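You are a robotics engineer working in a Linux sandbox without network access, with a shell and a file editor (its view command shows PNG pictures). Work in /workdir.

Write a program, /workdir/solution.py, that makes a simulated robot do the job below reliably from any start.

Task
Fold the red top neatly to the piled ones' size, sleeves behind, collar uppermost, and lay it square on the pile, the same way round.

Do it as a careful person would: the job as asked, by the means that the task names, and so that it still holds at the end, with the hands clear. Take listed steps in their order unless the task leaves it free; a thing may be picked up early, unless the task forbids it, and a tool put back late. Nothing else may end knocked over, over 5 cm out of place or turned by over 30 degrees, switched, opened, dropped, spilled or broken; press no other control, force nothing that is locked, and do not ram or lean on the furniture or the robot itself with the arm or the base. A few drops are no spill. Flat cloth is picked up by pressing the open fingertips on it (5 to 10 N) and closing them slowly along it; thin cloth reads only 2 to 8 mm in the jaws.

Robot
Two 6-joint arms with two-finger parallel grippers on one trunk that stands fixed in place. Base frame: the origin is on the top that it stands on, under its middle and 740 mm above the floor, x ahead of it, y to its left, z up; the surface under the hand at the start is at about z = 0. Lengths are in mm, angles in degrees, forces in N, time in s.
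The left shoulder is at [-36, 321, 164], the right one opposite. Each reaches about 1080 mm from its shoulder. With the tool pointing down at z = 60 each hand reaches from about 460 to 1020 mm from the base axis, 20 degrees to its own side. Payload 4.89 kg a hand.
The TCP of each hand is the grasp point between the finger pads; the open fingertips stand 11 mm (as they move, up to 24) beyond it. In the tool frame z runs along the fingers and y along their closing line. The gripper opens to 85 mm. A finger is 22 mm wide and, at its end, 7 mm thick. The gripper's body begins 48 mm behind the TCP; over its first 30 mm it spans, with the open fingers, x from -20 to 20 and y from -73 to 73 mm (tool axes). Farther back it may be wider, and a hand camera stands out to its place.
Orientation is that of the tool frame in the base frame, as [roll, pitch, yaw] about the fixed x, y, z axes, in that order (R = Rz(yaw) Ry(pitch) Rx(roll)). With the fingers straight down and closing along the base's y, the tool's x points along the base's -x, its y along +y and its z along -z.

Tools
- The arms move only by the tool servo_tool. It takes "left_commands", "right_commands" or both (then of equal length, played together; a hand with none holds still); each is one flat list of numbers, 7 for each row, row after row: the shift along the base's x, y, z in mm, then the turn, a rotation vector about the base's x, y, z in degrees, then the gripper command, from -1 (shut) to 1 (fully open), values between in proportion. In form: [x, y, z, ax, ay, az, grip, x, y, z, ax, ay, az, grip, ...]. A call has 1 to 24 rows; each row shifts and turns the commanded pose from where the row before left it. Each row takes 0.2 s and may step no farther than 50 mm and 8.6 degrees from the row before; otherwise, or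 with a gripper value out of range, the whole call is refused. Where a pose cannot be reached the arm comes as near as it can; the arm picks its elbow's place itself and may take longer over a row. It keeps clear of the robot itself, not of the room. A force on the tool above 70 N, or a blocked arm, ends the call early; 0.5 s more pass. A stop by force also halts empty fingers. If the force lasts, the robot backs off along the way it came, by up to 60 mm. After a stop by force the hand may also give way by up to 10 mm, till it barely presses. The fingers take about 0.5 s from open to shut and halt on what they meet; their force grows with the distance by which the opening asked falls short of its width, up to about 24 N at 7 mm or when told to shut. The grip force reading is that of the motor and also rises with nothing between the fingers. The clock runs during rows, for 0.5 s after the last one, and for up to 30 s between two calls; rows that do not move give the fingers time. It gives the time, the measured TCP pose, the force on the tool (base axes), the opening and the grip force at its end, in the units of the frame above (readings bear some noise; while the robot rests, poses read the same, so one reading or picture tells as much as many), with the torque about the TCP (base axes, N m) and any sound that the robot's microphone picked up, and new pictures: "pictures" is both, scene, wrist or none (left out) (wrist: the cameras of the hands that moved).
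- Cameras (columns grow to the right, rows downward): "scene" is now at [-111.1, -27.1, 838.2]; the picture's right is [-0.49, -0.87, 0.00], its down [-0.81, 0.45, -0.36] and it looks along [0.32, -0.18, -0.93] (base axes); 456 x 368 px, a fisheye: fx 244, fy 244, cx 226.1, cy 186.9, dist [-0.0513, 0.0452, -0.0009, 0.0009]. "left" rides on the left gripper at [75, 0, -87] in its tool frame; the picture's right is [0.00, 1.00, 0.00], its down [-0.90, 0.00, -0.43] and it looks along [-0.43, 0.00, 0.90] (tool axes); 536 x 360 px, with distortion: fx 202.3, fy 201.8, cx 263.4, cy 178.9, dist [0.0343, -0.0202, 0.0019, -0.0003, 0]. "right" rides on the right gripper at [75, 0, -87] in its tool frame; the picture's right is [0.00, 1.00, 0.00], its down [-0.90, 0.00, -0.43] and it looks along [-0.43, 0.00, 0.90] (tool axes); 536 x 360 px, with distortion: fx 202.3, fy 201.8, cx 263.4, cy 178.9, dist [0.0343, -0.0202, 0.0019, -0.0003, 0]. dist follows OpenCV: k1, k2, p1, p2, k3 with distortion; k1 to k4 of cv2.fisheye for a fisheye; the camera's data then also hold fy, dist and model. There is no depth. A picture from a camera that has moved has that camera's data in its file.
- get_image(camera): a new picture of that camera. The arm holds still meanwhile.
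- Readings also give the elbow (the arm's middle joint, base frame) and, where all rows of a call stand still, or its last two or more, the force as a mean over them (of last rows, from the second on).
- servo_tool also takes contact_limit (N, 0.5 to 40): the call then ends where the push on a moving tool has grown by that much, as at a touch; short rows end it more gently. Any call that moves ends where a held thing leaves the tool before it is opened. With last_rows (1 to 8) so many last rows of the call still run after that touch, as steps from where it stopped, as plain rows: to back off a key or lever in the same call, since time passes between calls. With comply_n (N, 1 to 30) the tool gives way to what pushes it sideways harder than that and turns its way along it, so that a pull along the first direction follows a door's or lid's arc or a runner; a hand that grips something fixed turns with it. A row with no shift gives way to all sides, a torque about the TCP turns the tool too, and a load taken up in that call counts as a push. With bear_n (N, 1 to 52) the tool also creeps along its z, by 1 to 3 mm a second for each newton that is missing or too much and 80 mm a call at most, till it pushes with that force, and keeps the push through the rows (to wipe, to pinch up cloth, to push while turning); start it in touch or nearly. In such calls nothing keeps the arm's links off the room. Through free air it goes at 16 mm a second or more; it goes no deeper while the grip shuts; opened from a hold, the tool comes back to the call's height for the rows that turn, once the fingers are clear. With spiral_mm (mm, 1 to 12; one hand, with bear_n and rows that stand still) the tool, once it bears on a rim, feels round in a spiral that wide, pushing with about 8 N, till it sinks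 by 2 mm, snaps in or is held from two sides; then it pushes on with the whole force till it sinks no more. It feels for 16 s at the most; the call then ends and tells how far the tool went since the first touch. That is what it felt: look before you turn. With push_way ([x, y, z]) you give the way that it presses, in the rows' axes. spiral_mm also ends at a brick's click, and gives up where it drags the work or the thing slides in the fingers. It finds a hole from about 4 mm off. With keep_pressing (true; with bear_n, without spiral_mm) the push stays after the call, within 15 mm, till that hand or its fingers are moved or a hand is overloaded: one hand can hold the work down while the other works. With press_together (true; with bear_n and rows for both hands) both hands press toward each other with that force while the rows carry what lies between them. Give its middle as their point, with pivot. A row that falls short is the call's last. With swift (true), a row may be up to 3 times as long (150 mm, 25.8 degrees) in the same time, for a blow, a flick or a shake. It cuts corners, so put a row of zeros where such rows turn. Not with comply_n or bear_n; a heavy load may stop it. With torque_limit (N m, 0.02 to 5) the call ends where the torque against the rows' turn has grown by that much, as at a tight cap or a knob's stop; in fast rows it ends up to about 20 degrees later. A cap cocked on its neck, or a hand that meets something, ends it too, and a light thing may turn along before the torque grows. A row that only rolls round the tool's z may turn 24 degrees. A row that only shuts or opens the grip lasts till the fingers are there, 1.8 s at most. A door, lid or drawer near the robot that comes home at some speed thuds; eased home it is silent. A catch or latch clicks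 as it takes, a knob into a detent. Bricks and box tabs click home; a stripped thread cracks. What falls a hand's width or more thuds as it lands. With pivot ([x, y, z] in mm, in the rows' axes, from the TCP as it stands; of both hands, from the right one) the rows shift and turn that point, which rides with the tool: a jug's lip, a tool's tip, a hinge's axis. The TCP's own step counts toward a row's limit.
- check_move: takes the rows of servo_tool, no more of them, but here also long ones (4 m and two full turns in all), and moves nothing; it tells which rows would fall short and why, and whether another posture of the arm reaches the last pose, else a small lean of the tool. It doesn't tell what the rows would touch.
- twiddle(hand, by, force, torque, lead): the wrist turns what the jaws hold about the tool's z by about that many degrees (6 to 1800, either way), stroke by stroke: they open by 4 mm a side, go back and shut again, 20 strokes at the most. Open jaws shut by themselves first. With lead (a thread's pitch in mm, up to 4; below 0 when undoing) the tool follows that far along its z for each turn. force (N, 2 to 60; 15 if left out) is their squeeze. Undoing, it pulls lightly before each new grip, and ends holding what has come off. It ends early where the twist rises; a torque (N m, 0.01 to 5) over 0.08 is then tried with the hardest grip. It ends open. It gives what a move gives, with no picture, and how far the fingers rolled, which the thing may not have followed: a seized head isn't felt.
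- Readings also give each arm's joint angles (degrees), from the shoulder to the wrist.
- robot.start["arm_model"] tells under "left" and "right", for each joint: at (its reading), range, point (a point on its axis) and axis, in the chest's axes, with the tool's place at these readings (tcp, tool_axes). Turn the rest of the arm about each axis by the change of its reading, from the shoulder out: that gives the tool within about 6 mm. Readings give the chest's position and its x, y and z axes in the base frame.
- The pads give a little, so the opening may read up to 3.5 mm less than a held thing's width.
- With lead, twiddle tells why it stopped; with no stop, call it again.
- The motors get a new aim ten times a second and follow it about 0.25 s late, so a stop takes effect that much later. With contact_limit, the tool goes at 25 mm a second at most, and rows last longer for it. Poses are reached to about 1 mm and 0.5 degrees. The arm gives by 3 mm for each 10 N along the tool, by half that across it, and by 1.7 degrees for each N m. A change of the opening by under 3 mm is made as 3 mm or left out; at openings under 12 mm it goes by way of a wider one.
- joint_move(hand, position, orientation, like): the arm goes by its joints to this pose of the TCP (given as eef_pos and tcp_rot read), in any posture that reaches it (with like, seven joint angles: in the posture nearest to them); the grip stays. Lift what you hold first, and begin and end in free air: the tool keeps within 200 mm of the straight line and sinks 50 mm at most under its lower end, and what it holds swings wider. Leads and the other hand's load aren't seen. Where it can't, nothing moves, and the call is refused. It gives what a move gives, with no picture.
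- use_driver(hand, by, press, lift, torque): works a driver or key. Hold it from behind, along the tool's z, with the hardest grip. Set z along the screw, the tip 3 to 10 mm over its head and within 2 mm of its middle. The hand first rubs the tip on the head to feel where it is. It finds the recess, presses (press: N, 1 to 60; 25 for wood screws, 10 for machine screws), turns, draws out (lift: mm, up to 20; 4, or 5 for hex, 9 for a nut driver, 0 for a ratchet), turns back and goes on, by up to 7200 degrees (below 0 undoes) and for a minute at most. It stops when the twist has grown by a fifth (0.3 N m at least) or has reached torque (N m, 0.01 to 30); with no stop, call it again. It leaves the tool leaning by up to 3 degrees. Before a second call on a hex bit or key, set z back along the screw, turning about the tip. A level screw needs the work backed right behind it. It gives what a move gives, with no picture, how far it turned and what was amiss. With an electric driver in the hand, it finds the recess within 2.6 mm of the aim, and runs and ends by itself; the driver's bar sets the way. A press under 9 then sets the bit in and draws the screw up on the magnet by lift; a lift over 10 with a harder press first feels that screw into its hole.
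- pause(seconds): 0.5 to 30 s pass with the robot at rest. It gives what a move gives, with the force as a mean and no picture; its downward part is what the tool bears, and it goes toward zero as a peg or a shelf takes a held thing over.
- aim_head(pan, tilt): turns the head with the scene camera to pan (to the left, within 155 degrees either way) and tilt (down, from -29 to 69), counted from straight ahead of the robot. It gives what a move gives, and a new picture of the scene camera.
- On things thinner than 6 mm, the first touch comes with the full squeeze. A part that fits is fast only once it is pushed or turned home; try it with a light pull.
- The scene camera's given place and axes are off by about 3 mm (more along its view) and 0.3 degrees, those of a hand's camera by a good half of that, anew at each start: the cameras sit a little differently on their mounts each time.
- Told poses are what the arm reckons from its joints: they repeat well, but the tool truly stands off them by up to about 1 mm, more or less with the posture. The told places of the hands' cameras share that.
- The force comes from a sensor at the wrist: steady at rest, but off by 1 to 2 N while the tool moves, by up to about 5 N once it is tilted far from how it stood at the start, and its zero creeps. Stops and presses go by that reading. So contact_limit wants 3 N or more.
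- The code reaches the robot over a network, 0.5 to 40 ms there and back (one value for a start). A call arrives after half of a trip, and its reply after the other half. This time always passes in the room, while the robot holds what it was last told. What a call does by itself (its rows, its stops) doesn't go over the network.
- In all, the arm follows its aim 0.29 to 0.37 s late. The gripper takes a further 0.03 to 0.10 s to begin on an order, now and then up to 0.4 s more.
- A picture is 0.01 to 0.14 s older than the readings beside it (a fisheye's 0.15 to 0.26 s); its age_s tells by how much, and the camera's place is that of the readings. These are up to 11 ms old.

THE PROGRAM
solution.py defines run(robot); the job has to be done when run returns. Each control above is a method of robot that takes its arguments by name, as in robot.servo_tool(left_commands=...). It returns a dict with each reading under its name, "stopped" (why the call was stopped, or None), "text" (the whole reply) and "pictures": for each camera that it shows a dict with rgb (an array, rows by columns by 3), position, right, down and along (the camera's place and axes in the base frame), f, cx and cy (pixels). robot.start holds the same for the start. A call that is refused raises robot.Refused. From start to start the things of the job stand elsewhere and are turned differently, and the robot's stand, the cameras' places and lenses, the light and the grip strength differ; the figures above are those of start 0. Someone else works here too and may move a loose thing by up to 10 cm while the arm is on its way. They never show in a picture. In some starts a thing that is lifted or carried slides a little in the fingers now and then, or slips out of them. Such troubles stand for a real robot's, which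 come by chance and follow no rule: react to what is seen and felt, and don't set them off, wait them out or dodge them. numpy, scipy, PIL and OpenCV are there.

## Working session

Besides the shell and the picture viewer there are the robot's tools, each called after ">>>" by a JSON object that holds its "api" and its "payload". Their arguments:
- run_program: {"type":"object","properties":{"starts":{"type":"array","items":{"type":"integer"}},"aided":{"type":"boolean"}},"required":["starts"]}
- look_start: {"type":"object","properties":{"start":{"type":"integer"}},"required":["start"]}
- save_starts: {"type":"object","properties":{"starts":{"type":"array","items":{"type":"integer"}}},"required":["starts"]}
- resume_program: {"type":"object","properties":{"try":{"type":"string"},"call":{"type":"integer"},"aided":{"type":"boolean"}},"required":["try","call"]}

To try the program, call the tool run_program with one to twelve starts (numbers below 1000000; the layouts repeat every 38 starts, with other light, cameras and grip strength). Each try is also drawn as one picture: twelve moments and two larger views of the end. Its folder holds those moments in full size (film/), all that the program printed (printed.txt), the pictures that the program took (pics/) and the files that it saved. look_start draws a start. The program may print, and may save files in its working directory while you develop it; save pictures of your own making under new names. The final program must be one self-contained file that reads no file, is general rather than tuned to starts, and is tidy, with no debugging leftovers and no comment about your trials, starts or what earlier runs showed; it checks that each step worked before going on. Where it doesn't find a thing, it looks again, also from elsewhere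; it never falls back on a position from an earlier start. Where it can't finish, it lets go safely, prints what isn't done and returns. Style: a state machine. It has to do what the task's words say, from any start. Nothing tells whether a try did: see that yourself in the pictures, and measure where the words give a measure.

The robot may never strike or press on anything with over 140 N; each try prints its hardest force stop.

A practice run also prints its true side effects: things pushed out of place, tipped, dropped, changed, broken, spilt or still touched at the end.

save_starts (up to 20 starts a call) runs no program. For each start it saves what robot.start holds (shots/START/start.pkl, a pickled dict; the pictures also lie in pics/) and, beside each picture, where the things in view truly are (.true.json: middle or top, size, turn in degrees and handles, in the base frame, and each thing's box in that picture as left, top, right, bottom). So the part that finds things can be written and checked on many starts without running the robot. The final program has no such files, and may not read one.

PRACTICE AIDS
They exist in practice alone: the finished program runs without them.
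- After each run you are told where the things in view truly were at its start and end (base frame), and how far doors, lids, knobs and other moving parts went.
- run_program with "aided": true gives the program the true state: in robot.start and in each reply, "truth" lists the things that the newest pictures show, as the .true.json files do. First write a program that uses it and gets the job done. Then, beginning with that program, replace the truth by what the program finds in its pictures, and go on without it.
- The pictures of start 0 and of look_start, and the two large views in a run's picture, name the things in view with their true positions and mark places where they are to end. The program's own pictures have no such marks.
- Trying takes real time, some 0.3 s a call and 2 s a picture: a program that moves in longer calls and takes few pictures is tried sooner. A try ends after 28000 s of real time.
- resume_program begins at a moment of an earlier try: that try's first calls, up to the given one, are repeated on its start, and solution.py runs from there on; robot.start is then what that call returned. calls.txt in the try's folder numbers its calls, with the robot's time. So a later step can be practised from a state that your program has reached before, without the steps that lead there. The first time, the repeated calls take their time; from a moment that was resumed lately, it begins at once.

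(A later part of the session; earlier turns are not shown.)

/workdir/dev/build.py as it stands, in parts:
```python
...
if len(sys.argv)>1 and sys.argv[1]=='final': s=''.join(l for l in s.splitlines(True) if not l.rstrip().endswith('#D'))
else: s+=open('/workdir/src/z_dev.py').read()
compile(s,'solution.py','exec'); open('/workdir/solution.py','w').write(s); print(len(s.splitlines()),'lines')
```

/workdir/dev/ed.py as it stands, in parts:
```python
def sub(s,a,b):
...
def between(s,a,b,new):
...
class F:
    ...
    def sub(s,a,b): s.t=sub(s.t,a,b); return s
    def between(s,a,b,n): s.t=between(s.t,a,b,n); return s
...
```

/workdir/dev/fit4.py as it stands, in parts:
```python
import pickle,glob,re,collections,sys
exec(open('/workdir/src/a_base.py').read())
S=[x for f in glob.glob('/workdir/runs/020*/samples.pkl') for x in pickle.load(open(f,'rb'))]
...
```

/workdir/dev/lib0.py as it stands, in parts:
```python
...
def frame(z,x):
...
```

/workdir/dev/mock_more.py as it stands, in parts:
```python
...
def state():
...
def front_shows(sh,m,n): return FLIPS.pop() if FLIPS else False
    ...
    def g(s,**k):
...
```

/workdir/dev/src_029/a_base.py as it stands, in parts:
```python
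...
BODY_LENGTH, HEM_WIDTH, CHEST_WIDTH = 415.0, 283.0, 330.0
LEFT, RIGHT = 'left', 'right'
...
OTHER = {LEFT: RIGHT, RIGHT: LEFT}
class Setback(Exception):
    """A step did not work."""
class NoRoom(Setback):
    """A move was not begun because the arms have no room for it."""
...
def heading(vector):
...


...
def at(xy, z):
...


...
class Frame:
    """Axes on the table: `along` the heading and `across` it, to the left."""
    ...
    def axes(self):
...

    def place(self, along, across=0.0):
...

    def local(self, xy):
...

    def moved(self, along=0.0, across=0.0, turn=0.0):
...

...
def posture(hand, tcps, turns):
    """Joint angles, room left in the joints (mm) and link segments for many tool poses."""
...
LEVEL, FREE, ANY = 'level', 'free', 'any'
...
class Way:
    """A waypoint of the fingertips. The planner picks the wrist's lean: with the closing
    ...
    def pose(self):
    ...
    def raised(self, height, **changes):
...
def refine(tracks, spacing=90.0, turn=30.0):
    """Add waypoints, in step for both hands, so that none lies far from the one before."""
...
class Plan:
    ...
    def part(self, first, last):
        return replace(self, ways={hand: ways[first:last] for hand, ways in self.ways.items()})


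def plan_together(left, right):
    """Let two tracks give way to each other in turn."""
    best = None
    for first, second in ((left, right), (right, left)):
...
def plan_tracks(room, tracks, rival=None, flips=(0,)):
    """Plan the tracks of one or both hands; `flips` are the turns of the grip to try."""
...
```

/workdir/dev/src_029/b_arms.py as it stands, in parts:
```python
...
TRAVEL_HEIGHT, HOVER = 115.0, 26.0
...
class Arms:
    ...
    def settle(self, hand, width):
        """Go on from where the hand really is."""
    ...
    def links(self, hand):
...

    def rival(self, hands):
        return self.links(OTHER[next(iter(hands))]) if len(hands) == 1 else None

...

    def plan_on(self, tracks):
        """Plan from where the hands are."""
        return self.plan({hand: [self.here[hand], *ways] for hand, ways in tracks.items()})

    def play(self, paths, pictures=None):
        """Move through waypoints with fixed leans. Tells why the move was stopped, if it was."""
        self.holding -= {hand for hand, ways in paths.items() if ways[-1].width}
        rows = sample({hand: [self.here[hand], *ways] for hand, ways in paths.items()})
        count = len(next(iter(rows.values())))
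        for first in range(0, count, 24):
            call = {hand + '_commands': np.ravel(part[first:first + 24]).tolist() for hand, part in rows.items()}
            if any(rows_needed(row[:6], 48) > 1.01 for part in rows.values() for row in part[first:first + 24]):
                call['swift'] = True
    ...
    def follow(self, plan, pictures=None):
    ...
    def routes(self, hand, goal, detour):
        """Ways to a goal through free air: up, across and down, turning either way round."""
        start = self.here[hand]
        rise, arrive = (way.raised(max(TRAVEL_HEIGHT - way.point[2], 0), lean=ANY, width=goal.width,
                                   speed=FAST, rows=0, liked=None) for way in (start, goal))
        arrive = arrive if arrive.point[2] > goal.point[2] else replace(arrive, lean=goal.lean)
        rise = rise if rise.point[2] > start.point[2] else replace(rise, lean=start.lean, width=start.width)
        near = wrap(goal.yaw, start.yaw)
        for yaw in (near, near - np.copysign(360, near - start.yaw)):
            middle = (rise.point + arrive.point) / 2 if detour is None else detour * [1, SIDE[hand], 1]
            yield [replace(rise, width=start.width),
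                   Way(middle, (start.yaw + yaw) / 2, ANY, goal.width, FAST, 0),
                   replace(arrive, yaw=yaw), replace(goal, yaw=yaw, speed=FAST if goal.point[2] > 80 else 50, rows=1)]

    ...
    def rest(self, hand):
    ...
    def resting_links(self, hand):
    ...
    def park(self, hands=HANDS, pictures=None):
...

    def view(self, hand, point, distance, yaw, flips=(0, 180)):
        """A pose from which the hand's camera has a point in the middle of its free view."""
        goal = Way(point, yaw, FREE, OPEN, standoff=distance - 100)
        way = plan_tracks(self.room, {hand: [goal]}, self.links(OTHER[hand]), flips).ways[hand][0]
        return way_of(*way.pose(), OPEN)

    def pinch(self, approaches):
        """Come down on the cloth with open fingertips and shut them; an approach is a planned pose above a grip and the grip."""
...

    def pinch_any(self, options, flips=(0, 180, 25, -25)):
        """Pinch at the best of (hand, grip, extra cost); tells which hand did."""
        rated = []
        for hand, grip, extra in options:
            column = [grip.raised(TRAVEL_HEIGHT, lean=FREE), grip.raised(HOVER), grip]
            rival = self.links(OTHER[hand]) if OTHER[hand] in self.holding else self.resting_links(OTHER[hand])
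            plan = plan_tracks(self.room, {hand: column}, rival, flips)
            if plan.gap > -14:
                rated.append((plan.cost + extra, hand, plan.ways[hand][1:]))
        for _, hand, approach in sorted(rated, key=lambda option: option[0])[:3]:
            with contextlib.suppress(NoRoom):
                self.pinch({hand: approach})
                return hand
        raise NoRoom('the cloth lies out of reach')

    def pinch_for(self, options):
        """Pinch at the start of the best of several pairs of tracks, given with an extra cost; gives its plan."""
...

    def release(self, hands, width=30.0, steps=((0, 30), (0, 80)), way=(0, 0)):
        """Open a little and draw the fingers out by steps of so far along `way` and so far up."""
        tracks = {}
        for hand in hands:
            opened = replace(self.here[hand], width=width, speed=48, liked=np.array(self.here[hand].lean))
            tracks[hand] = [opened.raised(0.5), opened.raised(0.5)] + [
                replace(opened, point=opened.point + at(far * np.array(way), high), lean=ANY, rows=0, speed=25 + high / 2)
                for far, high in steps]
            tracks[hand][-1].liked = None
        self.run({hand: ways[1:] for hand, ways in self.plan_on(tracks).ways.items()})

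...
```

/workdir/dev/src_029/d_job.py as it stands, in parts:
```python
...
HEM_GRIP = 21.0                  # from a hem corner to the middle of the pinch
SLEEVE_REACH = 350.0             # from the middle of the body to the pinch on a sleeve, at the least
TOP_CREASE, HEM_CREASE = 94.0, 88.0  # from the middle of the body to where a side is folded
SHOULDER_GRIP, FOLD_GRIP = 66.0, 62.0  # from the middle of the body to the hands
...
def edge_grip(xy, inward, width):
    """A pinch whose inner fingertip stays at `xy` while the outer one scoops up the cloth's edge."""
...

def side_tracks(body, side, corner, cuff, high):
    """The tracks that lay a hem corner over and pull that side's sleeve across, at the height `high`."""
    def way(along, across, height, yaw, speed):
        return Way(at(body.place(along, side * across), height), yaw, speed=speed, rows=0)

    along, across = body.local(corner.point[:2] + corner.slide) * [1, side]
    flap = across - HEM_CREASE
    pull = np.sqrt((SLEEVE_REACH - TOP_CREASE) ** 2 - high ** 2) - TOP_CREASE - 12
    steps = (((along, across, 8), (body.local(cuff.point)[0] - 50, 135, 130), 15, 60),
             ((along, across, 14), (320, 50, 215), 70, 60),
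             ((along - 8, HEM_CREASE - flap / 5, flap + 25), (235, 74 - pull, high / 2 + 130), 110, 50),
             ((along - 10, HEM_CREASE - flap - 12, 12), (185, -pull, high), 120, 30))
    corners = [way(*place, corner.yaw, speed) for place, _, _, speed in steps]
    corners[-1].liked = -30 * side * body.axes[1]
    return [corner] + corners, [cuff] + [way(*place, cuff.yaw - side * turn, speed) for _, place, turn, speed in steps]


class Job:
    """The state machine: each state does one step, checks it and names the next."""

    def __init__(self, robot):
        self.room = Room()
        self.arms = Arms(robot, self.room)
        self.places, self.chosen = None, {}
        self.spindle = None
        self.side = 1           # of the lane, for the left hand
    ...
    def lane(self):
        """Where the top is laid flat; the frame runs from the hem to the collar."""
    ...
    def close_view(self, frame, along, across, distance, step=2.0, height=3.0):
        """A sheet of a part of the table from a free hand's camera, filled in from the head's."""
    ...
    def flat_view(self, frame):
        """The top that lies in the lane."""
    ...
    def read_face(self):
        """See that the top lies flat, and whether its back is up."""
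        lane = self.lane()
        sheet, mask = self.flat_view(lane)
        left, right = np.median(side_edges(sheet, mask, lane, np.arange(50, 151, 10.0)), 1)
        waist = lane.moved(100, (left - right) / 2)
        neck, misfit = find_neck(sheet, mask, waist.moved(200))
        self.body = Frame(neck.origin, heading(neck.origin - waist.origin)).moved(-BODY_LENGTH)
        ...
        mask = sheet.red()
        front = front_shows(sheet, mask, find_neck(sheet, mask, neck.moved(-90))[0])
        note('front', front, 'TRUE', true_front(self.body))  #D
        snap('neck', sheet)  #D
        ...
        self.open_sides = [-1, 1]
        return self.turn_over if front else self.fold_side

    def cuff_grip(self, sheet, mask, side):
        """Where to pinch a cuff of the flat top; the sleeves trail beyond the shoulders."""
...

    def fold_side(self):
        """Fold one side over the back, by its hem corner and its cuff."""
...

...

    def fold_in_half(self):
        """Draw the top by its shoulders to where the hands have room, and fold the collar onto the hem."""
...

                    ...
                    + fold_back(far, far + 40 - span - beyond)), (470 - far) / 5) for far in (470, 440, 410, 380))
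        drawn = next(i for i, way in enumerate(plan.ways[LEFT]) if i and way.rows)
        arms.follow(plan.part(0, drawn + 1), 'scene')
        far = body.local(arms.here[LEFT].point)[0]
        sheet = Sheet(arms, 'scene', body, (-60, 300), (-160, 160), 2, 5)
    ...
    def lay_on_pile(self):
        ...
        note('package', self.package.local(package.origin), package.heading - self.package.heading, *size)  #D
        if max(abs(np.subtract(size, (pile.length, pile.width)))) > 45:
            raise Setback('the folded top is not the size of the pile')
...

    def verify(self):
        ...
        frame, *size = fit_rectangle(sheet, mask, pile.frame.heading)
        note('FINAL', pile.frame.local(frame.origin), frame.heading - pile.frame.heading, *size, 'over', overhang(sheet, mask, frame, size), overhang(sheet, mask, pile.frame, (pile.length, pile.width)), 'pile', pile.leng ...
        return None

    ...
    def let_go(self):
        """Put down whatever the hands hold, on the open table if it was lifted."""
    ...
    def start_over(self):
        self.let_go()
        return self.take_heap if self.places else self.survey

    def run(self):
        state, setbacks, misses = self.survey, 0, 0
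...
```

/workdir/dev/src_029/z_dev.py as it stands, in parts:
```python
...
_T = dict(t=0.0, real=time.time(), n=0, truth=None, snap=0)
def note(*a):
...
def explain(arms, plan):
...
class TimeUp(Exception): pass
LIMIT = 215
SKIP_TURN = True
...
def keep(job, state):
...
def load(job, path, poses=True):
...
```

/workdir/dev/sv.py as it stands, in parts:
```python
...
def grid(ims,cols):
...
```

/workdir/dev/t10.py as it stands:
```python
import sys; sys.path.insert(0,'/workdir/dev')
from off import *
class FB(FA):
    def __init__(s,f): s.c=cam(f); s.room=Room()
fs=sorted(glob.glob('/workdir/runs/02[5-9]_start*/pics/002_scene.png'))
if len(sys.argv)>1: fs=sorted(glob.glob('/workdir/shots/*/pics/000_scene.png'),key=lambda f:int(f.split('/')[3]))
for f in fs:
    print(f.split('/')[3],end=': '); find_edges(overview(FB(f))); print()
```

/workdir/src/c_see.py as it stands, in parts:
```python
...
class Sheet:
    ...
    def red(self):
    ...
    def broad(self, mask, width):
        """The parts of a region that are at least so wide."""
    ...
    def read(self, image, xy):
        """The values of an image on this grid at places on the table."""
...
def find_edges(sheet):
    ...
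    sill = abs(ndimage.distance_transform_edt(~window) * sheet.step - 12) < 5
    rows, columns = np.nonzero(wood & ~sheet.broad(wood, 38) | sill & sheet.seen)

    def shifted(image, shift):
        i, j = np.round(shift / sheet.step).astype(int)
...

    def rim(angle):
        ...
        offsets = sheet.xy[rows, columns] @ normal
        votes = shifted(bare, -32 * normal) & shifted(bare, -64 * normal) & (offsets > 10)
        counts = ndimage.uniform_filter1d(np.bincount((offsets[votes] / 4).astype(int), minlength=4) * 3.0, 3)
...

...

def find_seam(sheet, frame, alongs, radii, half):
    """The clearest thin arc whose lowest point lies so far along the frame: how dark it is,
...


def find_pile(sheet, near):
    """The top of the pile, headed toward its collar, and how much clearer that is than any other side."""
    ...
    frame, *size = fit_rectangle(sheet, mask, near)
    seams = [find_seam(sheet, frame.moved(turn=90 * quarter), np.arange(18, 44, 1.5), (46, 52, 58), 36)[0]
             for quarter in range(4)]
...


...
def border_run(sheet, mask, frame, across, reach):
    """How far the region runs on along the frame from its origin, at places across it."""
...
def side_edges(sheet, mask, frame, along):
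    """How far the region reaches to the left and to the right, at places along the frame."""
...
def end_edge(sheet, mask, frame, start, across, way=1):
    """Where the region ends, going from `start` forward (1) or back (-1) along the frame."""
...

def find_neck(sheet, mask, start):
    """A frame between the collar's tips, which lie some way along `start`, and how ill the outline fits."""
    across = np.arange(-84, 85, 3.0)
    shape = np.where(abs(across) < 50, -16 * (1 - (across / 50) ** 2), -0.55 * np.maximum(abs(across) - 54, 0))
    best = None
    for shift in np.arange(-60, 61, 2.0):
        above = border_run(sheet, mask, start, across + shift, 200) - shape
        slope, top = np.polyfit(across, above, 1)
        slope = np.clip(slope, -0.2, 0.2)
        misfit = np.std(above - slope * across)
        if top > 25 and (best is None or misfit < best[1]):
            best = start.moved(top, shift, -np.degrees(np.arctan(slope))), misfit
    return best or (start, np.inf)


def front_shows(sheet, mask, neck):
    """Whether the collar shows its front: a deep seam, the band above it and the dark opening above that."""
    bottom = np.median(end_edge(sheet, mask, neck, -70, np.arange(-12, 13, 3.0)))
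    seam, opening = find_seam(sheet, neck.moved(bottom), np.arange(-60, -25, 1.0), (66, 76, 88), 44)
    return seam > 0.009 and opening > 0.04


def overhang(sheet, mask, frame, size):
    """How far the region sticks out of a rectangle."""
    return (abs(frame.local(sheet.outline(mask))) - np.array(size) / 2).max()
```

```bash
cd /workdir && cat > /tmp/e.py <<'E'
import sys; sys.path.insert(0,'/workdir/dev')
from ed import F
with F('src/c_see.py') as f:
    f.sub('''    rows, columns = np.nonzero(wood & ~sheet.broad(wood, 38) | sill & sheet.seen)
''','''    rows, columns = np.nonzero(wood & ~sheet.broad(wood, 38) | sill & sheet.seen)
    nearest = np.where(sill[rows, columns], 300, 10)  # what is bright and nearer than that is an arm
''')
    f.sub('(offsets > 10)','(offsets > nearest)')
E
python3 /tmp/e.py; python3 dev/t10.py | awk '{print NF}' | xargs; python3 dev/t10.py s | grep -E 'edge 13[456]'; sed -n 1,60p dev/mock.py; cat dev/mockall.sh
```

```text
16 16 16 16 16 16 16 16 16 16 16 16 16 16 16 16 16 16
"""dry run without the simulator: perfect arm, start picture, faked perception"""
import sys,os,pickle,time,json
D=os.environ.get('MOCKDIR','/tmp/mock'); os.makedirs(D,exist_ok=True); os.chdir(D); open('log.txt','w')
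exec(open('/workdir/solution.py').read())
class Mock:
    def __init__(s,n):
        s.start=pickle.load(open(f'/workdir/shots/{n}/start.pkl','rb')); s.r=dict(s.start); s.t=0; s.c=time.process_time()
    def servo_tool(s,**k):
        r=dict(s.r); r['text']=''; r['stopped']=None
        if 'contact_limit' in k: k={q:(v[:7*7] if 'comm' in q else v) for q,v in k.items()}; r['stopped']='touch'
        for h in HANDS:
            if h+'_commands' in k:
                rows=np.reshape(k[h+'_commands'],(-1,7)); p=np.array(r[h+'_eef_pos']); R=Rotation.from_euler('xyz',r[h+'_tcp_rot'],degrees=True); m=3 if k.get('swift') else 1
                assert len(rows)<=24 and length(rows[:,:3]).max()<=50*m and length(rows[:,3:6]).max()<=8.6*m and abs(rows[:,6]).max()<=1,rows
                assert h not in JOB.arms.holding or rows[:,6].max()<-.99,'opens'
                for w in rows: p=p+w[:3]; R=Rotation.from_rotvec(w[3:6],degrees=True)*R
                r[h+'_eef_pos']=p; r[h+'_tcp_rot']=R.as_euler('xyz',degrees=True); r[h+'_width']=max((rows[-1,6]+1)*42.5,2.5)
        d=np.array(r['left_eef_pos'])-r['right_eef_pos']; f=max(length(d)-800,0)*.04*d/length(d); r['left_wrist_force']=-f; r['right_wrist_force']=f
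        s.t+=.2*len(rows)+.5+time.process_time()-s.c; s.c=time.process_time(); r['time_s']=s.t; s.r=r; return r
    def aim_head(s,**k): return s.r
    def get_image(s,**k): return s.r
exec(open('/workdir/dev/mock_more.py').read())
for n in map(int,sys.argv[1:]):
    VARIANT=0; N=n; FLIPS=[]; note('=====',n); _T['t']=0; LIMIT=1e9; JOB=Job(_Proxy(Mock(n))); c=time.process_time(); JOB.run(); note('cpu',time.process_time()-c)
#!/bin/bash
# parallel dry runs
cd /workdir; rm -rf /tmp/mk; mkdir -p /tmp/mk
printf '%s\n' "$@" | OMP_NUM_THREADS=1 OPENBLAS_NUM_THREADS=1 xargs -P 2 -I{} sh -c 'MOCKDIR=/tmp/mk/{} python3 dev/mock.py {} >/tmp/mk/{}.out 2>&1'
for n in "$@"; do echo "$n: $(grep -E 'place lane|plans|PRINT|  plan |cpu' /tmp/mk/$n/log.txt | grep -v '  plan ' | sed 's/   plans //; s/place lane//' | tr -d '\n' | tr -s ' ' | cut -c1-260) $(grep -c Traceback /tmp/mk/$n.out)"; done
```

```bash
cd /workdir && cat > /tmp/e.py <<'E'
import sys; sys.path.insert(0,'/workdir/dev')
from ed import F
with F('src/b_arms.py') as f:
    f.between('    def rival(self, hands):','    def play(self','''    def plan_on(self, tracks):
        """Plan from where the hands are."""
        idle = [self.links(hand) for hand in HANDS if hand not in tracks]
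        return plan_tracks(self.room, refine({hand: [self.here[hand], *ways] for hand, ways in tracks.items()}), *idle)

''')
    f.sub('''        rise = rise if rise.point[2] > start.point[2] else replace(rise, lean=start.lean, width=start.width)
''','')
    f.between('    def view(self, hand','    def view(self, hand','''    def retreat(self, hand):
        """Bring an empty hand to rest; by its joints if it is boxed in."""
        try:
            self.park([hand])
        except NoRoom:
            tcp, turn = self.rest(hand).pose()
            with contextlib.suppress(self.robot.Refused):
                self.reading, self.pictures = self.robot.joint_move(
                    hand=hand, position=tcp.tolist(),
                    orientation=Rotation.from_matrix(turn).as_euler('xyz', degrees=True).tolist(),
                    like=np.insert(posture(hand, tcp[None], turn[None])[0][:, 0], 2, 0).tolist()), {}
            self.settle(hand, self.here[hand].width)

''')
    f.between('    def pinch_any(self','    def release(self','''    def pinch_for(self, options, flips=(0, 180)):
        """Pinch at the start of the best of several sets of tracks, given with an extra cost; gives its plan."""
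        rated = []
        for tracks, extra in options:
            idle = [self.links(hand) if hand in self.holding else self.resting_links(hand)
                    for hand in HANDS if hand not in tracks]
            tracks = {hand: [ways[0].raised(TRAVEL_HEIGHT, lean=FREE), ways[0].raised(HOVER), *ways]
                      for hand, ways in tracks.items()}
            plan = plan_tracks(self.room, refine(tracks), *idle, flips=flips)
            rated.append((plan.cost + extra, plan))
            if plan.gap > 4 and not idle:
                break
        note('   plans', [('+'.join(p.ways), round(c), round(p.gap)) for c, p in rated])  #D
        for _, plan in sorted((option for option in rated if option[1].gap > -14), key=lambda option: option[0])[:3]:
            with contextlib.suppress(NoRoom):
                self.pinch(plan.part(1, 3).ways)
                return plan.part(2, None)
        explain(self, min(rated, key=lambda option: option[0])[1])  #D
        raise NoRoom('the cloth lies out of reach')

    def pinch_any(self, options, flips=(0, 180, 25, -25)):
        """Pinch at the best of (hand, grip, extra cost); tells which hand did."""
        hand, = self.pinch_for((({hand: [grip]}, extra) for hand, grip, extra in options), flips).ways
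        return hand

''')
with F('src/a_base.py') as f:
    f.sub('''        return replace(self, ways={hand: ways[first:last] for hand, ways in self.ways.items()})
''','''        return replace(self, ways={hand: ways[first:last] for hand, ways in self.ways.items()})

    def to_first_stop(self):
        ways = next(iter(self.ways.values()))
        return self.part(0, 2 + [way.rows > 0 for way in ways[1:]].index(True))
''')
with F('src/c_see.py') as f:
    f.between('def find_seam(','def find_pile(','''def find_seam(sheet, frame, alongs, aside, radii, half):
    """The clearest thin arc whose lowest point lies so far along the frame and at most `aside` off it: how dark
    it is, how much darker than the band above it the cloth is beyond that band, and how far across it lies."""
    light = cv2.GaussianBlur(np.log(np.maximum(sheet.rgb, 0).sum(-1) + 10), (0, 0), 1.25 / sheet.step)
    along, across, radius = (grid.reshape(-1, 1) for grid in np.meshgrid(alongs, np.arange(-aside, aside + 1, 3), radii))
    angle = np.linspace(-half, half, 25) / radius
    below, on, above, band, beyond = (
        sheet.read(light, frame.place(along + radius - (radius - off) * np.cos(angle), across + (radius - off) * np.sin(angle)))
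        for off in (-4.5, 0, 4.5, 10, 20))
    darkness = np.clip(np.minimum(above, below) - on, -0.04, 0.04).mean(1)
    best = darkness.argmax()
    note('   seam', 1000 * darkness.max(), *[g[darkness.argmax(), 0] for g in (along, across, radius)], 1000 * (band - beyond)[best, 6:-6].mean())  #D
    return darkness[best], (band - beyond)[best, 6:-6].mean(), across[best, 0]


''')
    f.sub("np.arange(18, 44, 1.5), (46, 52, 58), 36)","np.arange(18, 44, 1.5), 12, (46, 52, 58), 36)")
    f.between('def find_neck(','def overhang(','''def find_neck(sheet, mask, start):
    """The place between the collar's tips, some way along `start`; straight ahead if the tips don't show."""
    across = np.arange(-84, 85, 3.0)
    shape = np.where(abs(across) < 50, -16 * (1 - (across / 50) ** 2), -0.55 * np.maximum(abs(across) - 54, 0))
    fits = {}
    for shift in range(-46, 47, 2):
        above = border_run(sheet, mask, start, across + shift, 200) - shape
        slope, top = np.polyfit(across, above, 1)
        fits[shift] = np.std(above - np.clip(slope, -0.2, 0.2) * across), top
    shift = min(fits, key=fits.get)
    note('   tips', shift, fits[shift][0], fits[0][0])  #D
    shift = shift if fits[shift][0] < 4.7 else 0
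    return start.place(fits[shift][1], shift), fits[shift][0]


def find_collar(sheet, mask, neck):
    """How far across the frame the collar lies, if it shows its front: a deep seam, the band above it
    and the opening above that."""
    bottom = np.median(end_edge(sheet, mask, neck, -70, np.arange(-12, 13, 3.0)))
    seam, opening, across = find_seam(sheet, neck.moved(bottom), np.arange(-66, -25, 1.0), 36, (66, 76, 88), 44)
    return across if seam > 0.015 and opening > 0.04 else None


''')
with F('src/d_job.py') as f:
    f.sub('''SLEEVE_REACH = 350.0             # from the middle of the body to the pinch on a sleeve, at the least
TOP_CREASE, HEM_CREASE = 94.0, 88.0''','''TOP_CREASE, HEM_CREASE = 91.0, 88.0''')
    f.between('def side_tracks(','class Job:','')
    f.between('''        left, right = np.median(side_edges(sheet, mask, lane, np.arange(50, 151''','''        note('front',''','''        left, right = side_edges(sheet, mask, lane, np.arange(60, 211, 10.0))
        waist, chest = np.median((left - right).reshape(2, -1), 1) / 2
        axis = lane.moved(135, (waist + chest) / 2, np.clip(heading([80, chest - waist]), -4, 4))
        neck, misfit = find_neck(sheet, mask, axis.moved(165))
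        self.body = Frame(neck, heading(neck - axis.origin)).moved(-BODY_LENGTH)
        hem = np.median(end_edge(sheet, mask, self.body, 100, np.arange(-100, 101, 10.0), -1))
        note('neck', lane.local(neck), self.body.heading - lane.heading, 'misfit', misfit, 'hem', hem, 'width', np.median(left + right), 'true', _T['truth'] and self.body.local(_T['truth']['neck']))  #D
        if misfit > 16 or abs(hem) > 48 or np.median(left + right) < 260:
            raise Setback('the top does not lie flat')
        neck = self.body.moved(BODY_LENGTH)
        sheet = self.close_view(neck, (-70, 10), (-80, 80), 190, 1.0)
        front = find_collar(sheet, sheet.red(), neck) is not None
''')
    f.sub("return self.turn_over if front else self.fold_side","return self.turn_over if front else self.take_cuff")
    f.between('''    def fold_side(self):''','''    def fold_in_half(self):''','''    def over_side(self, along, across, height, yaw, speed, **details):
        """A waypoint over the body; `across` counts toward the side that is being folded."""
        return Way(at(self.body.place(along, self.open_sides[0] * across), height), yaw, speed=speed, **details)

    def take_cuff(self):
        """Lift a sleeve outward, which frees it, and bring it over the back."""
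        arms, side = self.arms, self.open_sides[0]
        cuff = self.cuff_grip(*self.flat_view(self.body), side)
        steps = ((self.body.local(cuff.point)[0] - 25, 205, 110, 10, 0), (345, 200, 200, 35, 0), (300, 60, 205, 85, 0),
                 (235, -75, 115, 115, 1), (215, -140, 160, 115, 0), (140, -55, 65, 115, 0), (90, -50, 18, 115, 0))
        track = [cuff] + [self.over_side(along, across, height, cuff.yaw - side * turn, 50, rows=rows)
                          for along, across, height, turn, rows in steps]
        plan = arms.pinch_for(({hand: track}, 0) for hand in HANDS)
        self.holder, = plan.ways
        arms.follow(plan.to_first_stop(), 'scene')
        return self.draw_crease

    def draw_crease(self):
        """Pull the sleeve on across the back till the crease has rolled to its place."""
        arms, side, hand = self.arms, self.open_sides[0], self.holder
        for _ in range(9):
            armpit, shoulder = self.crease(side) - TOP_CREASE
            start = arms.here[hand]
            along, across = self.body.local(start.point) * [1, side]
            note('crease', side, armpit, shoulder, 'cuff', along, across, start.point[2])  #D
            if armpit < (4 if shoulder > -12 else 12) and shoulder < 9:
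                return self.lay_sleeve
            crease = TOP_CREASE + armpit
            shift = np.clip(3 * (armpit - shoulder), max(-35, 130 - along), min(35, 330 - along))
            gain = np.clip(armpit + shift * (250 - along) / 450, -5, 25)
            span = np.hypot(crease - across, start.point[2]) + gain
            plans = [(arms.plan_on({hand: [self.over_side(along + shift, crease - gain - np.sqrt(span ** 2 - high ** 2),
                                                          high, start.yaw, 22)]}), high)
                     for high in (100, 150, 200) if high < 0.8 * span]
            arms.follow(min(plans, key=lambda option: option[0].cost + option[1] / 8)[0], 'scene')
        raise Setback('a side does not follow its sleeve')

    def lay_sleeve(self):
        """Lay the sleeve across the back and down the other side, where the last pinch will hold it too."""
        arms, side, hand = self.arms, self.open_sides[0], self.holder
        arms.park([OTHER[hand]])
        yaw, spare = arms.here[hand].yaw, 10 * len(self.open_sides) - 10
        steps = ((215, -95, 140, 0, 40), (195, -72, 115, 0.4, 35), (140, -62, 65, 0.8, 30), (90, -55, 18, 1, 30))
        plans = [(arms.plan_on({hand: [self.over_side(along, across + spare, height, yaw - side * share * turn, speed, rows=0)
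                                       for along, across, height, share, speed in steps]}), turn) for turn in (55, 0)]
        arms.follow(min(plans, key=lambda option: option[0].cost - option[1] / 20)[0])
        arms.release([hand], 50)
        return self.fold_corner

    def fold_corner(self):
        """Lay that side's corner of the hem over too, which straightens the crease."""
        arms, body, side = self.arms, self.body, self.open_sides[0]
        sheet, mask = self.flat_view(body)
        outline = body.local(sheet.outline(mask)) * [1, side]
        outline = outline[outline[:, 0] < 130]
        tip = outline[(outline @ [-1, 1]).argmax()]
        edge = np.median(side_edges(sheet, mask, body, tip[0] + np.arange(12, 37, 6.0))[int(side < 0)])
        hem = np.median(end_edge(sheet, mask, body, 120, np.arange(-60, 61, 10.0), -1))
        note('corner', side, tip, edge, 'hem', hem)  #D
        if edge > HEM_CREASE + 12:
            grip = edge_grip(body.place(tip[0] + 20, side * (edge - 22)), body.heading - 90 * side, 36)
            flap, along = max(edge - 22 - HEM_CREASE, 12), min(tip[0], hem + 10) + 14
            track = [grip, self.over_side(tip[0] + 20, edge - 22, 14, grip.yaw, 60, rows=0),
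                     self.over_side(along, HEM_CREASE - flap / 5, flap + 25, grip.yaw, 40, rows=0),
                     self.over_side(along - 2, HEM_CREASE - flap - 12, 12, grip.yaw, 30, liked=-30 * side * body.axes[1])]
            plan = arms.pinch_for(({hand: track}, 0) for hand in HANDS)
            arms.follow(plan)
            arms.release(plan.ways, 22, ((25, 32), (40, 110)), -side * body.axes[1])
        del self.open_sides[0]
        return self.take_cuff if self.open_sides else self.fold_in_half

''')
    f.sub('''        drawn = next(i for i, way in enumerate(plan.ways[LEFT]) if i and way.rows)
        arms.follow(plan.part(0, drawn + 1), 'scene')
''','''        arms.follow(plan.to_first_stop(), 'scene')
''')
    f.sub('''        self.let_go()
        return self.take_heap if''','''        self.let_go()
        for hand in (*HANDS, LEFT):
            self.arms.retreat(hand)
        return self.take_heap if''')
    f.sub('''        if max(abs(np.subtract(size, (pile.length, pile.width)))) > 45:''','''        note('   over', overhang(sheet, mask, package, size), 'collar', find_collar(sheet, mask, package.moved(-size[0] / 2, turn=180)))  #D
        if max(abs(np.subtract(size, (pile.length, pile.width)))) > 45:''')
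    f.sub('''pile.width)), 'pile', pile.length, pile.width)''','''pile.width)), 'pile', pile.length, pile.width, 'collar', find_collar(sheet, mask, frame.moved(size[0] / 2)))''')
E
python3 /tmp/e.py; cat dev/mock_more.py; grep -n "self.plan(\|\.rival(" src/*.py
```

```text
def _truth(name):
    return [t for t in json.load(open(f'/workdir/shots/{N}/pics/000_scene.true.json'))['things'] if name in t['name']]
def state():
    import inspect
    return [f.function for f in inspect.stack(0)]
def find_pile(sheet, near):
    t=_truth('blue')
    if not t: t=[dict(centre=[560,-300],yaw=118)]
    return Pile(Frame(np.array(t[0]['centre'][:2]), t[0]['yaw']+90), 195,195,PILE_HEIGHT), 1
_blue=Sheet.blue
_red=Sheet.red
def red(s):
    st=state()
    if 'take_heap' in st: return _red(s)
    if 'verify' in st: return JOB.room.pile.distance(s.xy)<0
    if 'lay_on_pile' in st: return abs(JOB.package.local(s.xy)).max(-1)<100
    if 'fold_in_half' in st:
        l=JOB.body.local(s.xy); return (abs(l[...,1])<98)&(l[...,0]>(0 if s.step<2 else 100))&(l[...,0]<405)
    if 'draw_crease' in st:
        l=JOB.body.local(s.xy); p=JOB.arms.here[JOB.holder].point; c=abs(JOB.body.local(p)[1]); R=395; e=(R*R-c*c-p[2]**2)/(2*(R+c))
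        return (abs(l[...,1])<e)&(l[...,0]>0)&(l[...,0]<400)
    if 'flat_view' in st:
        l=JOB.lane().local(s.xy)
        return (abs(l[...,1])<142+l[...,0]/15)&(l[...,0]>0)&(l[...,0]<400)|(abs(abs(l[...,1])-130)<30)&(l[...,0]>300)&(l[...,0]<490)
    return np.ones(s.seen.shape,bool)
Sheet.red=red
_tip=find_tip
def find_tip(sh,m,away):
    if 'hand_over' not in state(): return _tip(sh,m,away)
    f=JOB.chosen['trail '+JOB.holder]; a=90 if JOB.passes==0 else 0
    return f.place(a+25),f.heading,f.place(a)
def find_hem(sh,m): return (JOB.lane() if 'read_face' in state() else JOB.hem_place()),283,0
def find_neck(sh,m,start): return JOB.lane().moved(415),0
def front_shows(sh,m,n): return FLIPS.pop() if FLIPS else False
_spindle=find_spindle
def find_spindle(sh):
    p=_spindle(sh)
    if 'clear_shoulder' in state():
        a=p-ARM_BASE[:2]; p=ARM_BASE[:2]+a*231/length(a)
    return p
def snap(*a): pass
SKIP_TURN=False
def keep(*a): pass
def servo_fix(f):
    def g(s,**k):
        r=f(s,**k)
        if 'clear_shoulder' in state() and r['right_width']<3: r['right_width']=10
        return r
    return g
Mock.servo_tool=servo_fix(Mock.servo_tool)
def find_hanging_body(*a): return 40,290,260
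Job.watch_pile=lambda s:None
```

```bash
cd /workdir && python3 - <<'E'
import sys; sys.path.insert(0,'dev')
from ed import F
with F('dev/mock_more.py') as f:
    f.sub("return JOB.lane().moved(415),0","return JOB.lane().place(415),0")
    f.sub("def front_shows(sh,m,n): return FLIPS.pop() if FLIPS else False","def find_collar(sh,m,n): return None if 'read_face' in state() else 0")
    f.sub("R=395; e=","R=395 if JOB.open_sides[0]<0 else 410; e=")
with F('src/z_dev.py') as f:
    f.sub("LIMIT = 215","LIMIT = 250")
E
python3 dev/build.py && dev/mockall.sh 0 1 2 14 22 26 3 8; grep -E 'STATE|crease|plans|  plan |corner' /tmp/mk/26/log.txt | sed -n '/take_cuff/,$p' | cut -c1-150; cat /tmp/mk/*.out | head
```

```text
1810 lines
0:  1 [ 300. -260.] 52.5 2 -1 [620. 120.] -127.5 1[('left', -24, 40), ('right', -32, 35), ('left', -18, 32), ('right', -26, 32), ('left', -18, 40), ('right', -26, 40), ('left', -16, 26), ('right', -24, 23), ('left', 8, 40), ('right', 0, 40)][('left', 0, 40)][('ri 0
1:  1 [140. 240.] -52.5 3[('left', -34, 40), ('right', -26, 20), ('left', -30, 40), ('right', -22, 40), ('left', -28, 40), ('right', -20, 40), ('left', -27, 40), ('right', -19, 24), ('left', 0, 40), ('right', 8, 40)][('right', 0, 40)][('left', 0, 40)][('left+righ 0
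2:  1 [ 140. -240.] 60.0 9 -1 [320. 200.] -105.0 12[('left', -33, 30), ('right', -25, 30), ('left', -30, 40), ('right', -22, 40), ('left', -28, 40), ('right', -20, 40), ('left', -27, 34), ('right', -19, 34), ('left', -1, 40), ('right', 7, 40)][('right', 0, 40)][( 0
14:  1 [ 100. -240.] 45.0 7 -1 [ 400. -200.] 120.0 17[('left', 33, 1), ('right', 41, 1), ('left', -28, 40), ('right', -20, 40), ('left', 36, 1), ('right', 44, 1), ('left', -26, 28), ('right', -18, 30), ('left', 0, 23), ('right', 8, 23)][('right', 0, 40)][('left',  0
22:  1 [ 140. -240.] 60.0 13 -1 [340. 200.] -112.5 14[('left', -33, 19), ('right', -25, 19), ('left', -29, 40), ('right', -21, 40), ('left', -28, 28), ('right', -20, 27), ('left', -26, 40), ('right', -18, 40), ('left', -1, 40), ('right', 7, 40)][('right', 0, 40)][ 0
26:  1 [ 140. -260.] 60.0 11 -1 [ 240. -280.] 90.0 14[('left', -34, 40), ('right', -26, 40), ('left', -30, 40), ('right', -22, 40), ('left', -28, 40), ('right', -20, 40), ('left', -28, 40), ('right', -20, 32), ('left', 0, 40), ('right', 8, 40)][('right', 0, 40)][( 0
3:  1 [ 120. -260.] 52.5 16 -1 [ 160. -280.] 82.5 21[('left', -32, 20), ('right', -24, 20), ('left', -28, 40), ('right', -20, 40), ('left', -26, 18), ('right', -18, 18), ('left', -26, 40), ('right', -18, 40), ('left', 0, 34), ('right', 8, 34)][('right', 0, 40)][( 0
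8:  1 [100. 260.] -45.0 5[('left', -34, 40), ('right', -26, 40), ('left', -30, 39), ('right', -22, 40), ('left', -28, 40), ('right', -20, 40), ('left', -27, 40), ('right', -19, 40), ('left', 0, 40), ('right', 8, 40)][('right', 0, 40)][('left', 0, 40)][('left+righ 0
STATE take_cuff
   plans [('left', 1, 19), ('right', 2, 19)]
STATE draw_crease
crease -1 56.0 56.0 cuff 235.0 -75.0 115.0
crease -1 30.0 30.0 cuff 235.0 -134.2 100.0
crease -1 4.0 4.0 cuff 235.0 -185.9 100.0
  plan 9 5 4.9 fingers-foot left 1 2 [ 89.  41. 100.] [19.  6.] [ 50. -12. 135. 116. 109.  57.]
crease -1 0.0 0.0 cuff 235.0 -194.1 100.0
STATE lay_sleeve
STATE fold_corner
corner -1 [  1. 140.] 143.0 hem 1.0
   plans [('left', 41, 7), ('right', 10, 23)]
STATE take_cuff
   plans [('left', 1, 17), ('right', 259, -18)]
STATE draw_crease
crease 1 58.0 58.0 cuff 235.0 -75.0 115.0
crease 1 38.0 38.0 cuff 235.0 -134.1 100.0
crease 1 12.0 12.0 cuff 235.0 -185.7 100.0
crease 1 0.0 0.0 cuff 235.0 -210.4 100.0
STATE lay_sleeve
STATE fold_corner
corner 1 [  4. 142.] 143.0 hem 1.0
   plans [('left', 43, 9), ('right', 12, 14)]
STATE fold_in_half
   plans [('left+right', 6, 17)]
STATE lay_on_pile
   plans [('left+right', 11, 17)]
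STATE verify
```

```bash
cd /workdir && cat > dev/exp.py <<'E'
def saved_state(job):
    import glob
    m=re.search(r'start(\d+)',os.getcwd()).group(1); t=_T['t']
    fs=[f for f in glob.glob('/workdir/runs/*_start%s/job_*.pkl'%m) if abs(float(f.split('job_')[1][:6])-t)<0.16 and not f.startswith(os.getcwd())]
    f=sorted(fs)[0]; note('FROM',f)
    return load(job,f[len('/workdir/runs/'):])
def experiment(job):
    state=saved_state(job)
    while state:
        note('STATE',state.__name__); keep(job,state); state=state()
E
for s in 0 1 2 14 22 26; do echo $s $(grep -v '^      T' runs/029_start$s/log.txt | grep -B1 -m1 'STATE read_face' | head -1 | cut -c1-24); done
```

```text
0 #37 servo4 t=101.1 r=106
1 #38 servo4 t=91.9 r=832
2 #37 servo5 t=95.1 r=769
14 #34 servo5 t=87.7 r=976
22 #39 servo6 t=99.3 r=920
26 #38 servo6 t=99.0 r=1046
```

>>> {"api": "resume_program", "payload": {"try": "029_start0", "call": 37, "aided": true}}

```text
start 0: the program ran to its end; ended at 180 s after 32 calls; force stops 0; side effects: none; picture: runs/030_start0/film.png
truly, at the start (base frame, mm): red thermal top middle [183.0, -75.0, 27.0], its own corners (two of the hem, then the upper outer ends) [[136.0, 9.0, 2.0], [264.0, -181.0, 4.0], [191.0, -127.0, 1.0], [167.0, -67.0, 1.0]], the middle of its top edge [272.0, -85.0, 2.0], 16% lying open; dust guard middle [412.0, -560.0, 46.0], turned -90.0 degrees; clamp disc middle [400.0, -660.0, 6.0], turned -90.0 degrees; leaflet middle [688.0, -750.0, 133.0], turned -90.0 degrees; star knob middle [400.0, -460.0, 12.0], turned -90.0 degrees; brush stand middle [260.0, -590.0, 66.0], turned -90.0 degrees; folded blue thermal top middle [266.0, 172.0, 39.0], turned -80.0 degrees; folded green thermal top middle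 [248.0, 186.0, 13.0], turned -83.0 degrees; new brush drum middle [370.0, -950.0, 35.0], turned -90.0 degrees
truly, at the end (base frame, mm): red thermal top middle [580.0, 18.0, 13.0], its own corners (two of the hem, then the upper outer ends) [[701.0, 34.0, 22.0], [642.0, 126.0, 17.0], [481.0, -70.0, 6.0], [528.0, -39.0, 5.0]], the middle of its top edge [413.0, -83.0, 2.0], 40% lying open; folded blue thermal top middle [266.0, 172.0, 39.0], turned -80.0 degrees; folded green thermal top middle [248.0, 186.0, 13.0], turned -83.0 degrees; star knob middle [400.0, -460.0, 12.0], turned -90.0 degrees
EXC
```

>>> {"api": "resume_program", "payload": {"try": "029_start22", "call": 39, "aided": true}}

```text
start 22: the program ran to its end; ended at 185 s after 39 calls; force stops 0; side effects: none; picture: runs/031_start22/film.png
truly, at the start (base frame, mm): red thermal top middle [247.0, -18.0, 27.0], its own corners (two of the hem, then the upper outer ends) [[332.0, -63.0, 2.0], [121.0, 26.0, 4.0], [212.0, 21.0, 1.0], [265.0, -16.0, 1.0]], the middle of its top edge [167.0, -58.0, 2.0], 16% lying open; folded blue thermal top middle [446.0, -233.0, 39.0], turned 135.0 degrees; folded green thermal top middle [462.0, -236.0, 13.0], turned 133.0 degrees
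truly, at the end (base frame, mm): red thermal top middle [218.0, -92.0, 11.0], its own corners (two of the hem, then the upper outer ends) [[119.0, -161.0, 17.0], [211.0, -215.0, 27.0], [253.0, 65.0, 13.0], [303.0, 6.0, 12.0]], the middle of its top edge [313.0, 87.0, 2.0], 41% lying open; folded blue thermal top middle [446.0, -233.0, 39.0], turned 135.0 degrees; folded green thermal top middle [462.0, -236.0, 13.0], turned 133.0 degrees; star knob middle [-113.0, 113.0, 12.0], turned 135.0 degrees; brush stand middle [-133.0, 285.0, 66.0], turned 139.0 degrees
EXC
```

```bash
cd /workdir; ls -d runs/03*; for d in runs/03*; do stat -c '%y %n' $d/solution.py $d/log.txt; done; for d in runs/03*; do echo == $d;  grep -v '^      T' $d/log.txt | grep -v '^#' | cut -c1-170; done
```

```text
runs/030_start0
runs/031_start22
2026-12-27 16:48:49.033896204 +0000 runs/030_start0/solution.py
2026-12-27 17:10:52.795679097 +0000 runs/030_start0/log.txt
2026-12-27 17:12:37.965177543 +0000 runs/031_start22/solution.py
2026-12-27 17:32:34.031726656 +0000 runs/031_start22/log.txt
== runs/030_start0
FROM /workdir/runs/029_start0/job_0101.1_read_face.pkl
STATE read_face
   tips 10 4.3 5.8
neck [412.  19.] 2.1 misfit 4.3 hem -3.0 width 318.0 true [404.   2.]
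   seam -5.1 -26.0 0 88 18.6
front False TRUE -1.0
STATE take_cuff
cuff -1 [ 475. -163.] [ 498. -180.] 167.8
   plans [('left', 0, 40), ('right', 0, 40)]
STATE draw_crease
   edges 2 [129. 123. 121. 117. 113. 109. 101.  95.  89.  81.  75.  69.  61.  56.]
crease -1 30.0 -22.0 cuff 235.0 -75.0 115.0
   edges 2 [97. 93. 91. 87. 83. 79. 75. 73. 69. 65. 61. 56. 56. 56.]
crease -1 0.0 -35.0 cuff 270.0 -135.6 100.0
STATE lay_sleeve
STATE fold_corner
corner -1 [ -1. 144.] 147.0 hem -1.0
   plans [('left', 2, 40), ('right', 2, 37)]
STATE take_cuff
cuff 1 [477. 137.] [502. 128.] -179.0
   plans [('left', 0, 39), ('right', 0, 40)]
STATE draw_crease
   edges 2 [145. 141. 137. 135. 131. 129. 123. 121. 117. 113. 109. 107. 103.  99.]
crease 1 46.0 16.0 cuff 235.0 -75.0 115.0
   edges 2 [131. 129. 127. 125. 121. 119. 115. 113. 109. 107. 103. 101.  97.  93.]
crease 1 36.0 10.0 cuff 270.0 -134.7 100.0
   edges 2 [ 97.  99. 101. 101. 103. 103. 101.  99.  97.  97.  95.  93.  89.  87.]
crease 1 10.0 2.0 cuff 305.0 -186.3 100.0
   edges 2 [89. 87. 87. 91. 93. 95. 95. 95. 93. 93. 91. 87. 87. 83.]
crease 1 -2.0 -4.0 cuff 329.0 -200.8 100.0
STATE lay_sleeve
STATE fold_corner
corner 1 [  5. 101.] 103.0 hem -3.0
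   plans [('left', 2, 40), ('right', 2, 40)]
STATE fold_in_half
sides [ 90.  92.  95.  97.  99. 101. 101. 101.  99.  98.  98.  96.  95.  95.  90.  86.  83.] [ 89.  89.  92.  95.  97.  97. 100. 106. 111. 111. 106.  98.  89.  80.  72.  
   plans [('left+right', 3, 26)]
Traceback (most recent call last):
  File "solution.py", line 1807, in run
    exec(open('/workdir/dev/exp.py').read(), globals()); experiment(job)
                                                         ~~~~~~~~~~^^^^^
  File "<string>", line 10, in experiment
  File "solution.py", line 1604, in fold_in_half
    plan = arms.pinch_for(
  File "solution.py", line 709, in pinch_for
    self.pinch(plan.part(1, 3).ways)
    ~~~~~~~~~~^^^^^^^^^^^^^^^^^^^^^^
  File "solution.py", line 691, in pinch
    raise Miss('a pinch caught no cloth')
<run_path>.Miss: a pinch caught no cloth

== runs/031_start22
FROM /workdir/runs/029_start22/job_0099.3_read_face.pkl
STATE read_face
   tips -20 7.4 8.1
neck [388.  11.] 0.7 misfit 8.1 hem 17.0 width 310.0 true [405.   5.]
   seam 5.2 -52.0 -36 88 -91.5
front False TRUE -1.0
STATE take_cuff
cuff -1 [ 487. -192.] [ 512. -188.] 162.6
   plans [('left', 2, 16), ('right', 2, 23)]
STATE draw_crease
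   edges 1.5 [135. 138. 139. 139. 139. 141. 141. 138. 141. 142. 144. 142. 141. 130.]
crease -1 48.0 51.0 cuff 235.0 -75.0 115.0
   edges 1.5 [126. 123. 121. 120. 121. 123. 124. 124. 126. 127. 127. 127. 123. 121.]
crease -1 30.0 36.0 cuff 226.0 -134.6 100.0
   edges 1.5 [102. 100. 100.  99.  99. 100. 100. 100.  99.  99.  97.  96.  92.  88.]
crease -1 9.0 5.0 cuff 208.0 -163.2 150.0
   edges 1.5 [94. 93. 93. 91. 93. 93. 92. 90. 90. 90. 90. 88. 87. 84.]
crease -1 2.0 -3.0 cuff 220.0 -184.9 150.0
STATE lay_sleeve
STATE fold_corner
corner -1 [ 36. 134.] 136.0 hem 21.0
   plans [('left', 25, 7), ('right', 9, 19)]
STATE take_cuff
cuff 1 [478. 108.] [504. 112.] 164.0
   plans [('left', 2, 17), ('right', 391, -34)]
STATE draw_crease
   edges 2 [135. 137. 145. 149. 149. 149. 149. 149. 149. 149. 149. 149. 149. 147.]
crease 1 54.0 58.0 cuff 235.0 -75.0 115.0
   edges 2 [117. 119. 121. 123. 123. 127. 129. 131. 135. 135. 137. 139. 139. 139.]
crease 1 30.0 48.0 cuff 223.0 -134.3 100.0
   edges 2 [ 95.  95.  99.  99.  99.  99. 101. 101. 103. 103. 103. 103. 103. 105.]
crease 1 8.0 12.0 cuff 188.0 -186.0 100.0
   edges 2 [91. 89. 91. 91. 91. 91. 91. 93. 93. 93. 93. 93. 91. 91.]
crease 1 0.0 2.0 cuff 176.0 -199.0 100.0
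STATE lay_sleeve
STATE fold_corner
corner 1 [  4. 133.] 123.0 hem 17.0
   plans [('left', 31, 6), ('right', 13, 16)]
STATE fold_in_half
sides [ 90.  99. 104. 106. 107. 107. 105. 105. 104. 104. 102. 102. 104. 102. 104. 101. 105.] [ 89.  92.  95.  98.  98. 100. 100. 100.  98.  98.  97.  97.  94.  92.  91.  
   plans [('left+right', 10, 10)]
Traceback (most recent call last):
  File "solution.py", line 1807, in run
    exec(open('/workdir/dev/exp.py').read(), globals()); experiment(job)
                                                         ~~~~~~~~~~^^^^^
  File "<string>", line 10, in experiment
  File "solution.py", line 1604, in fold_in_half
    plan = arms.pinch_for(
  File "solution.py", line 709, in pinch_for
    self.pinch(plan.part(1, 3).ways)
    ~~~~~~~~~~^^^^^^^^^^^^^^^^^^^^^^
  File "solution.py", line 691, in pinch
    raise Miss('a pinch caught no cloth')
<run_path>.Miss: a pinch caught no cloth
```

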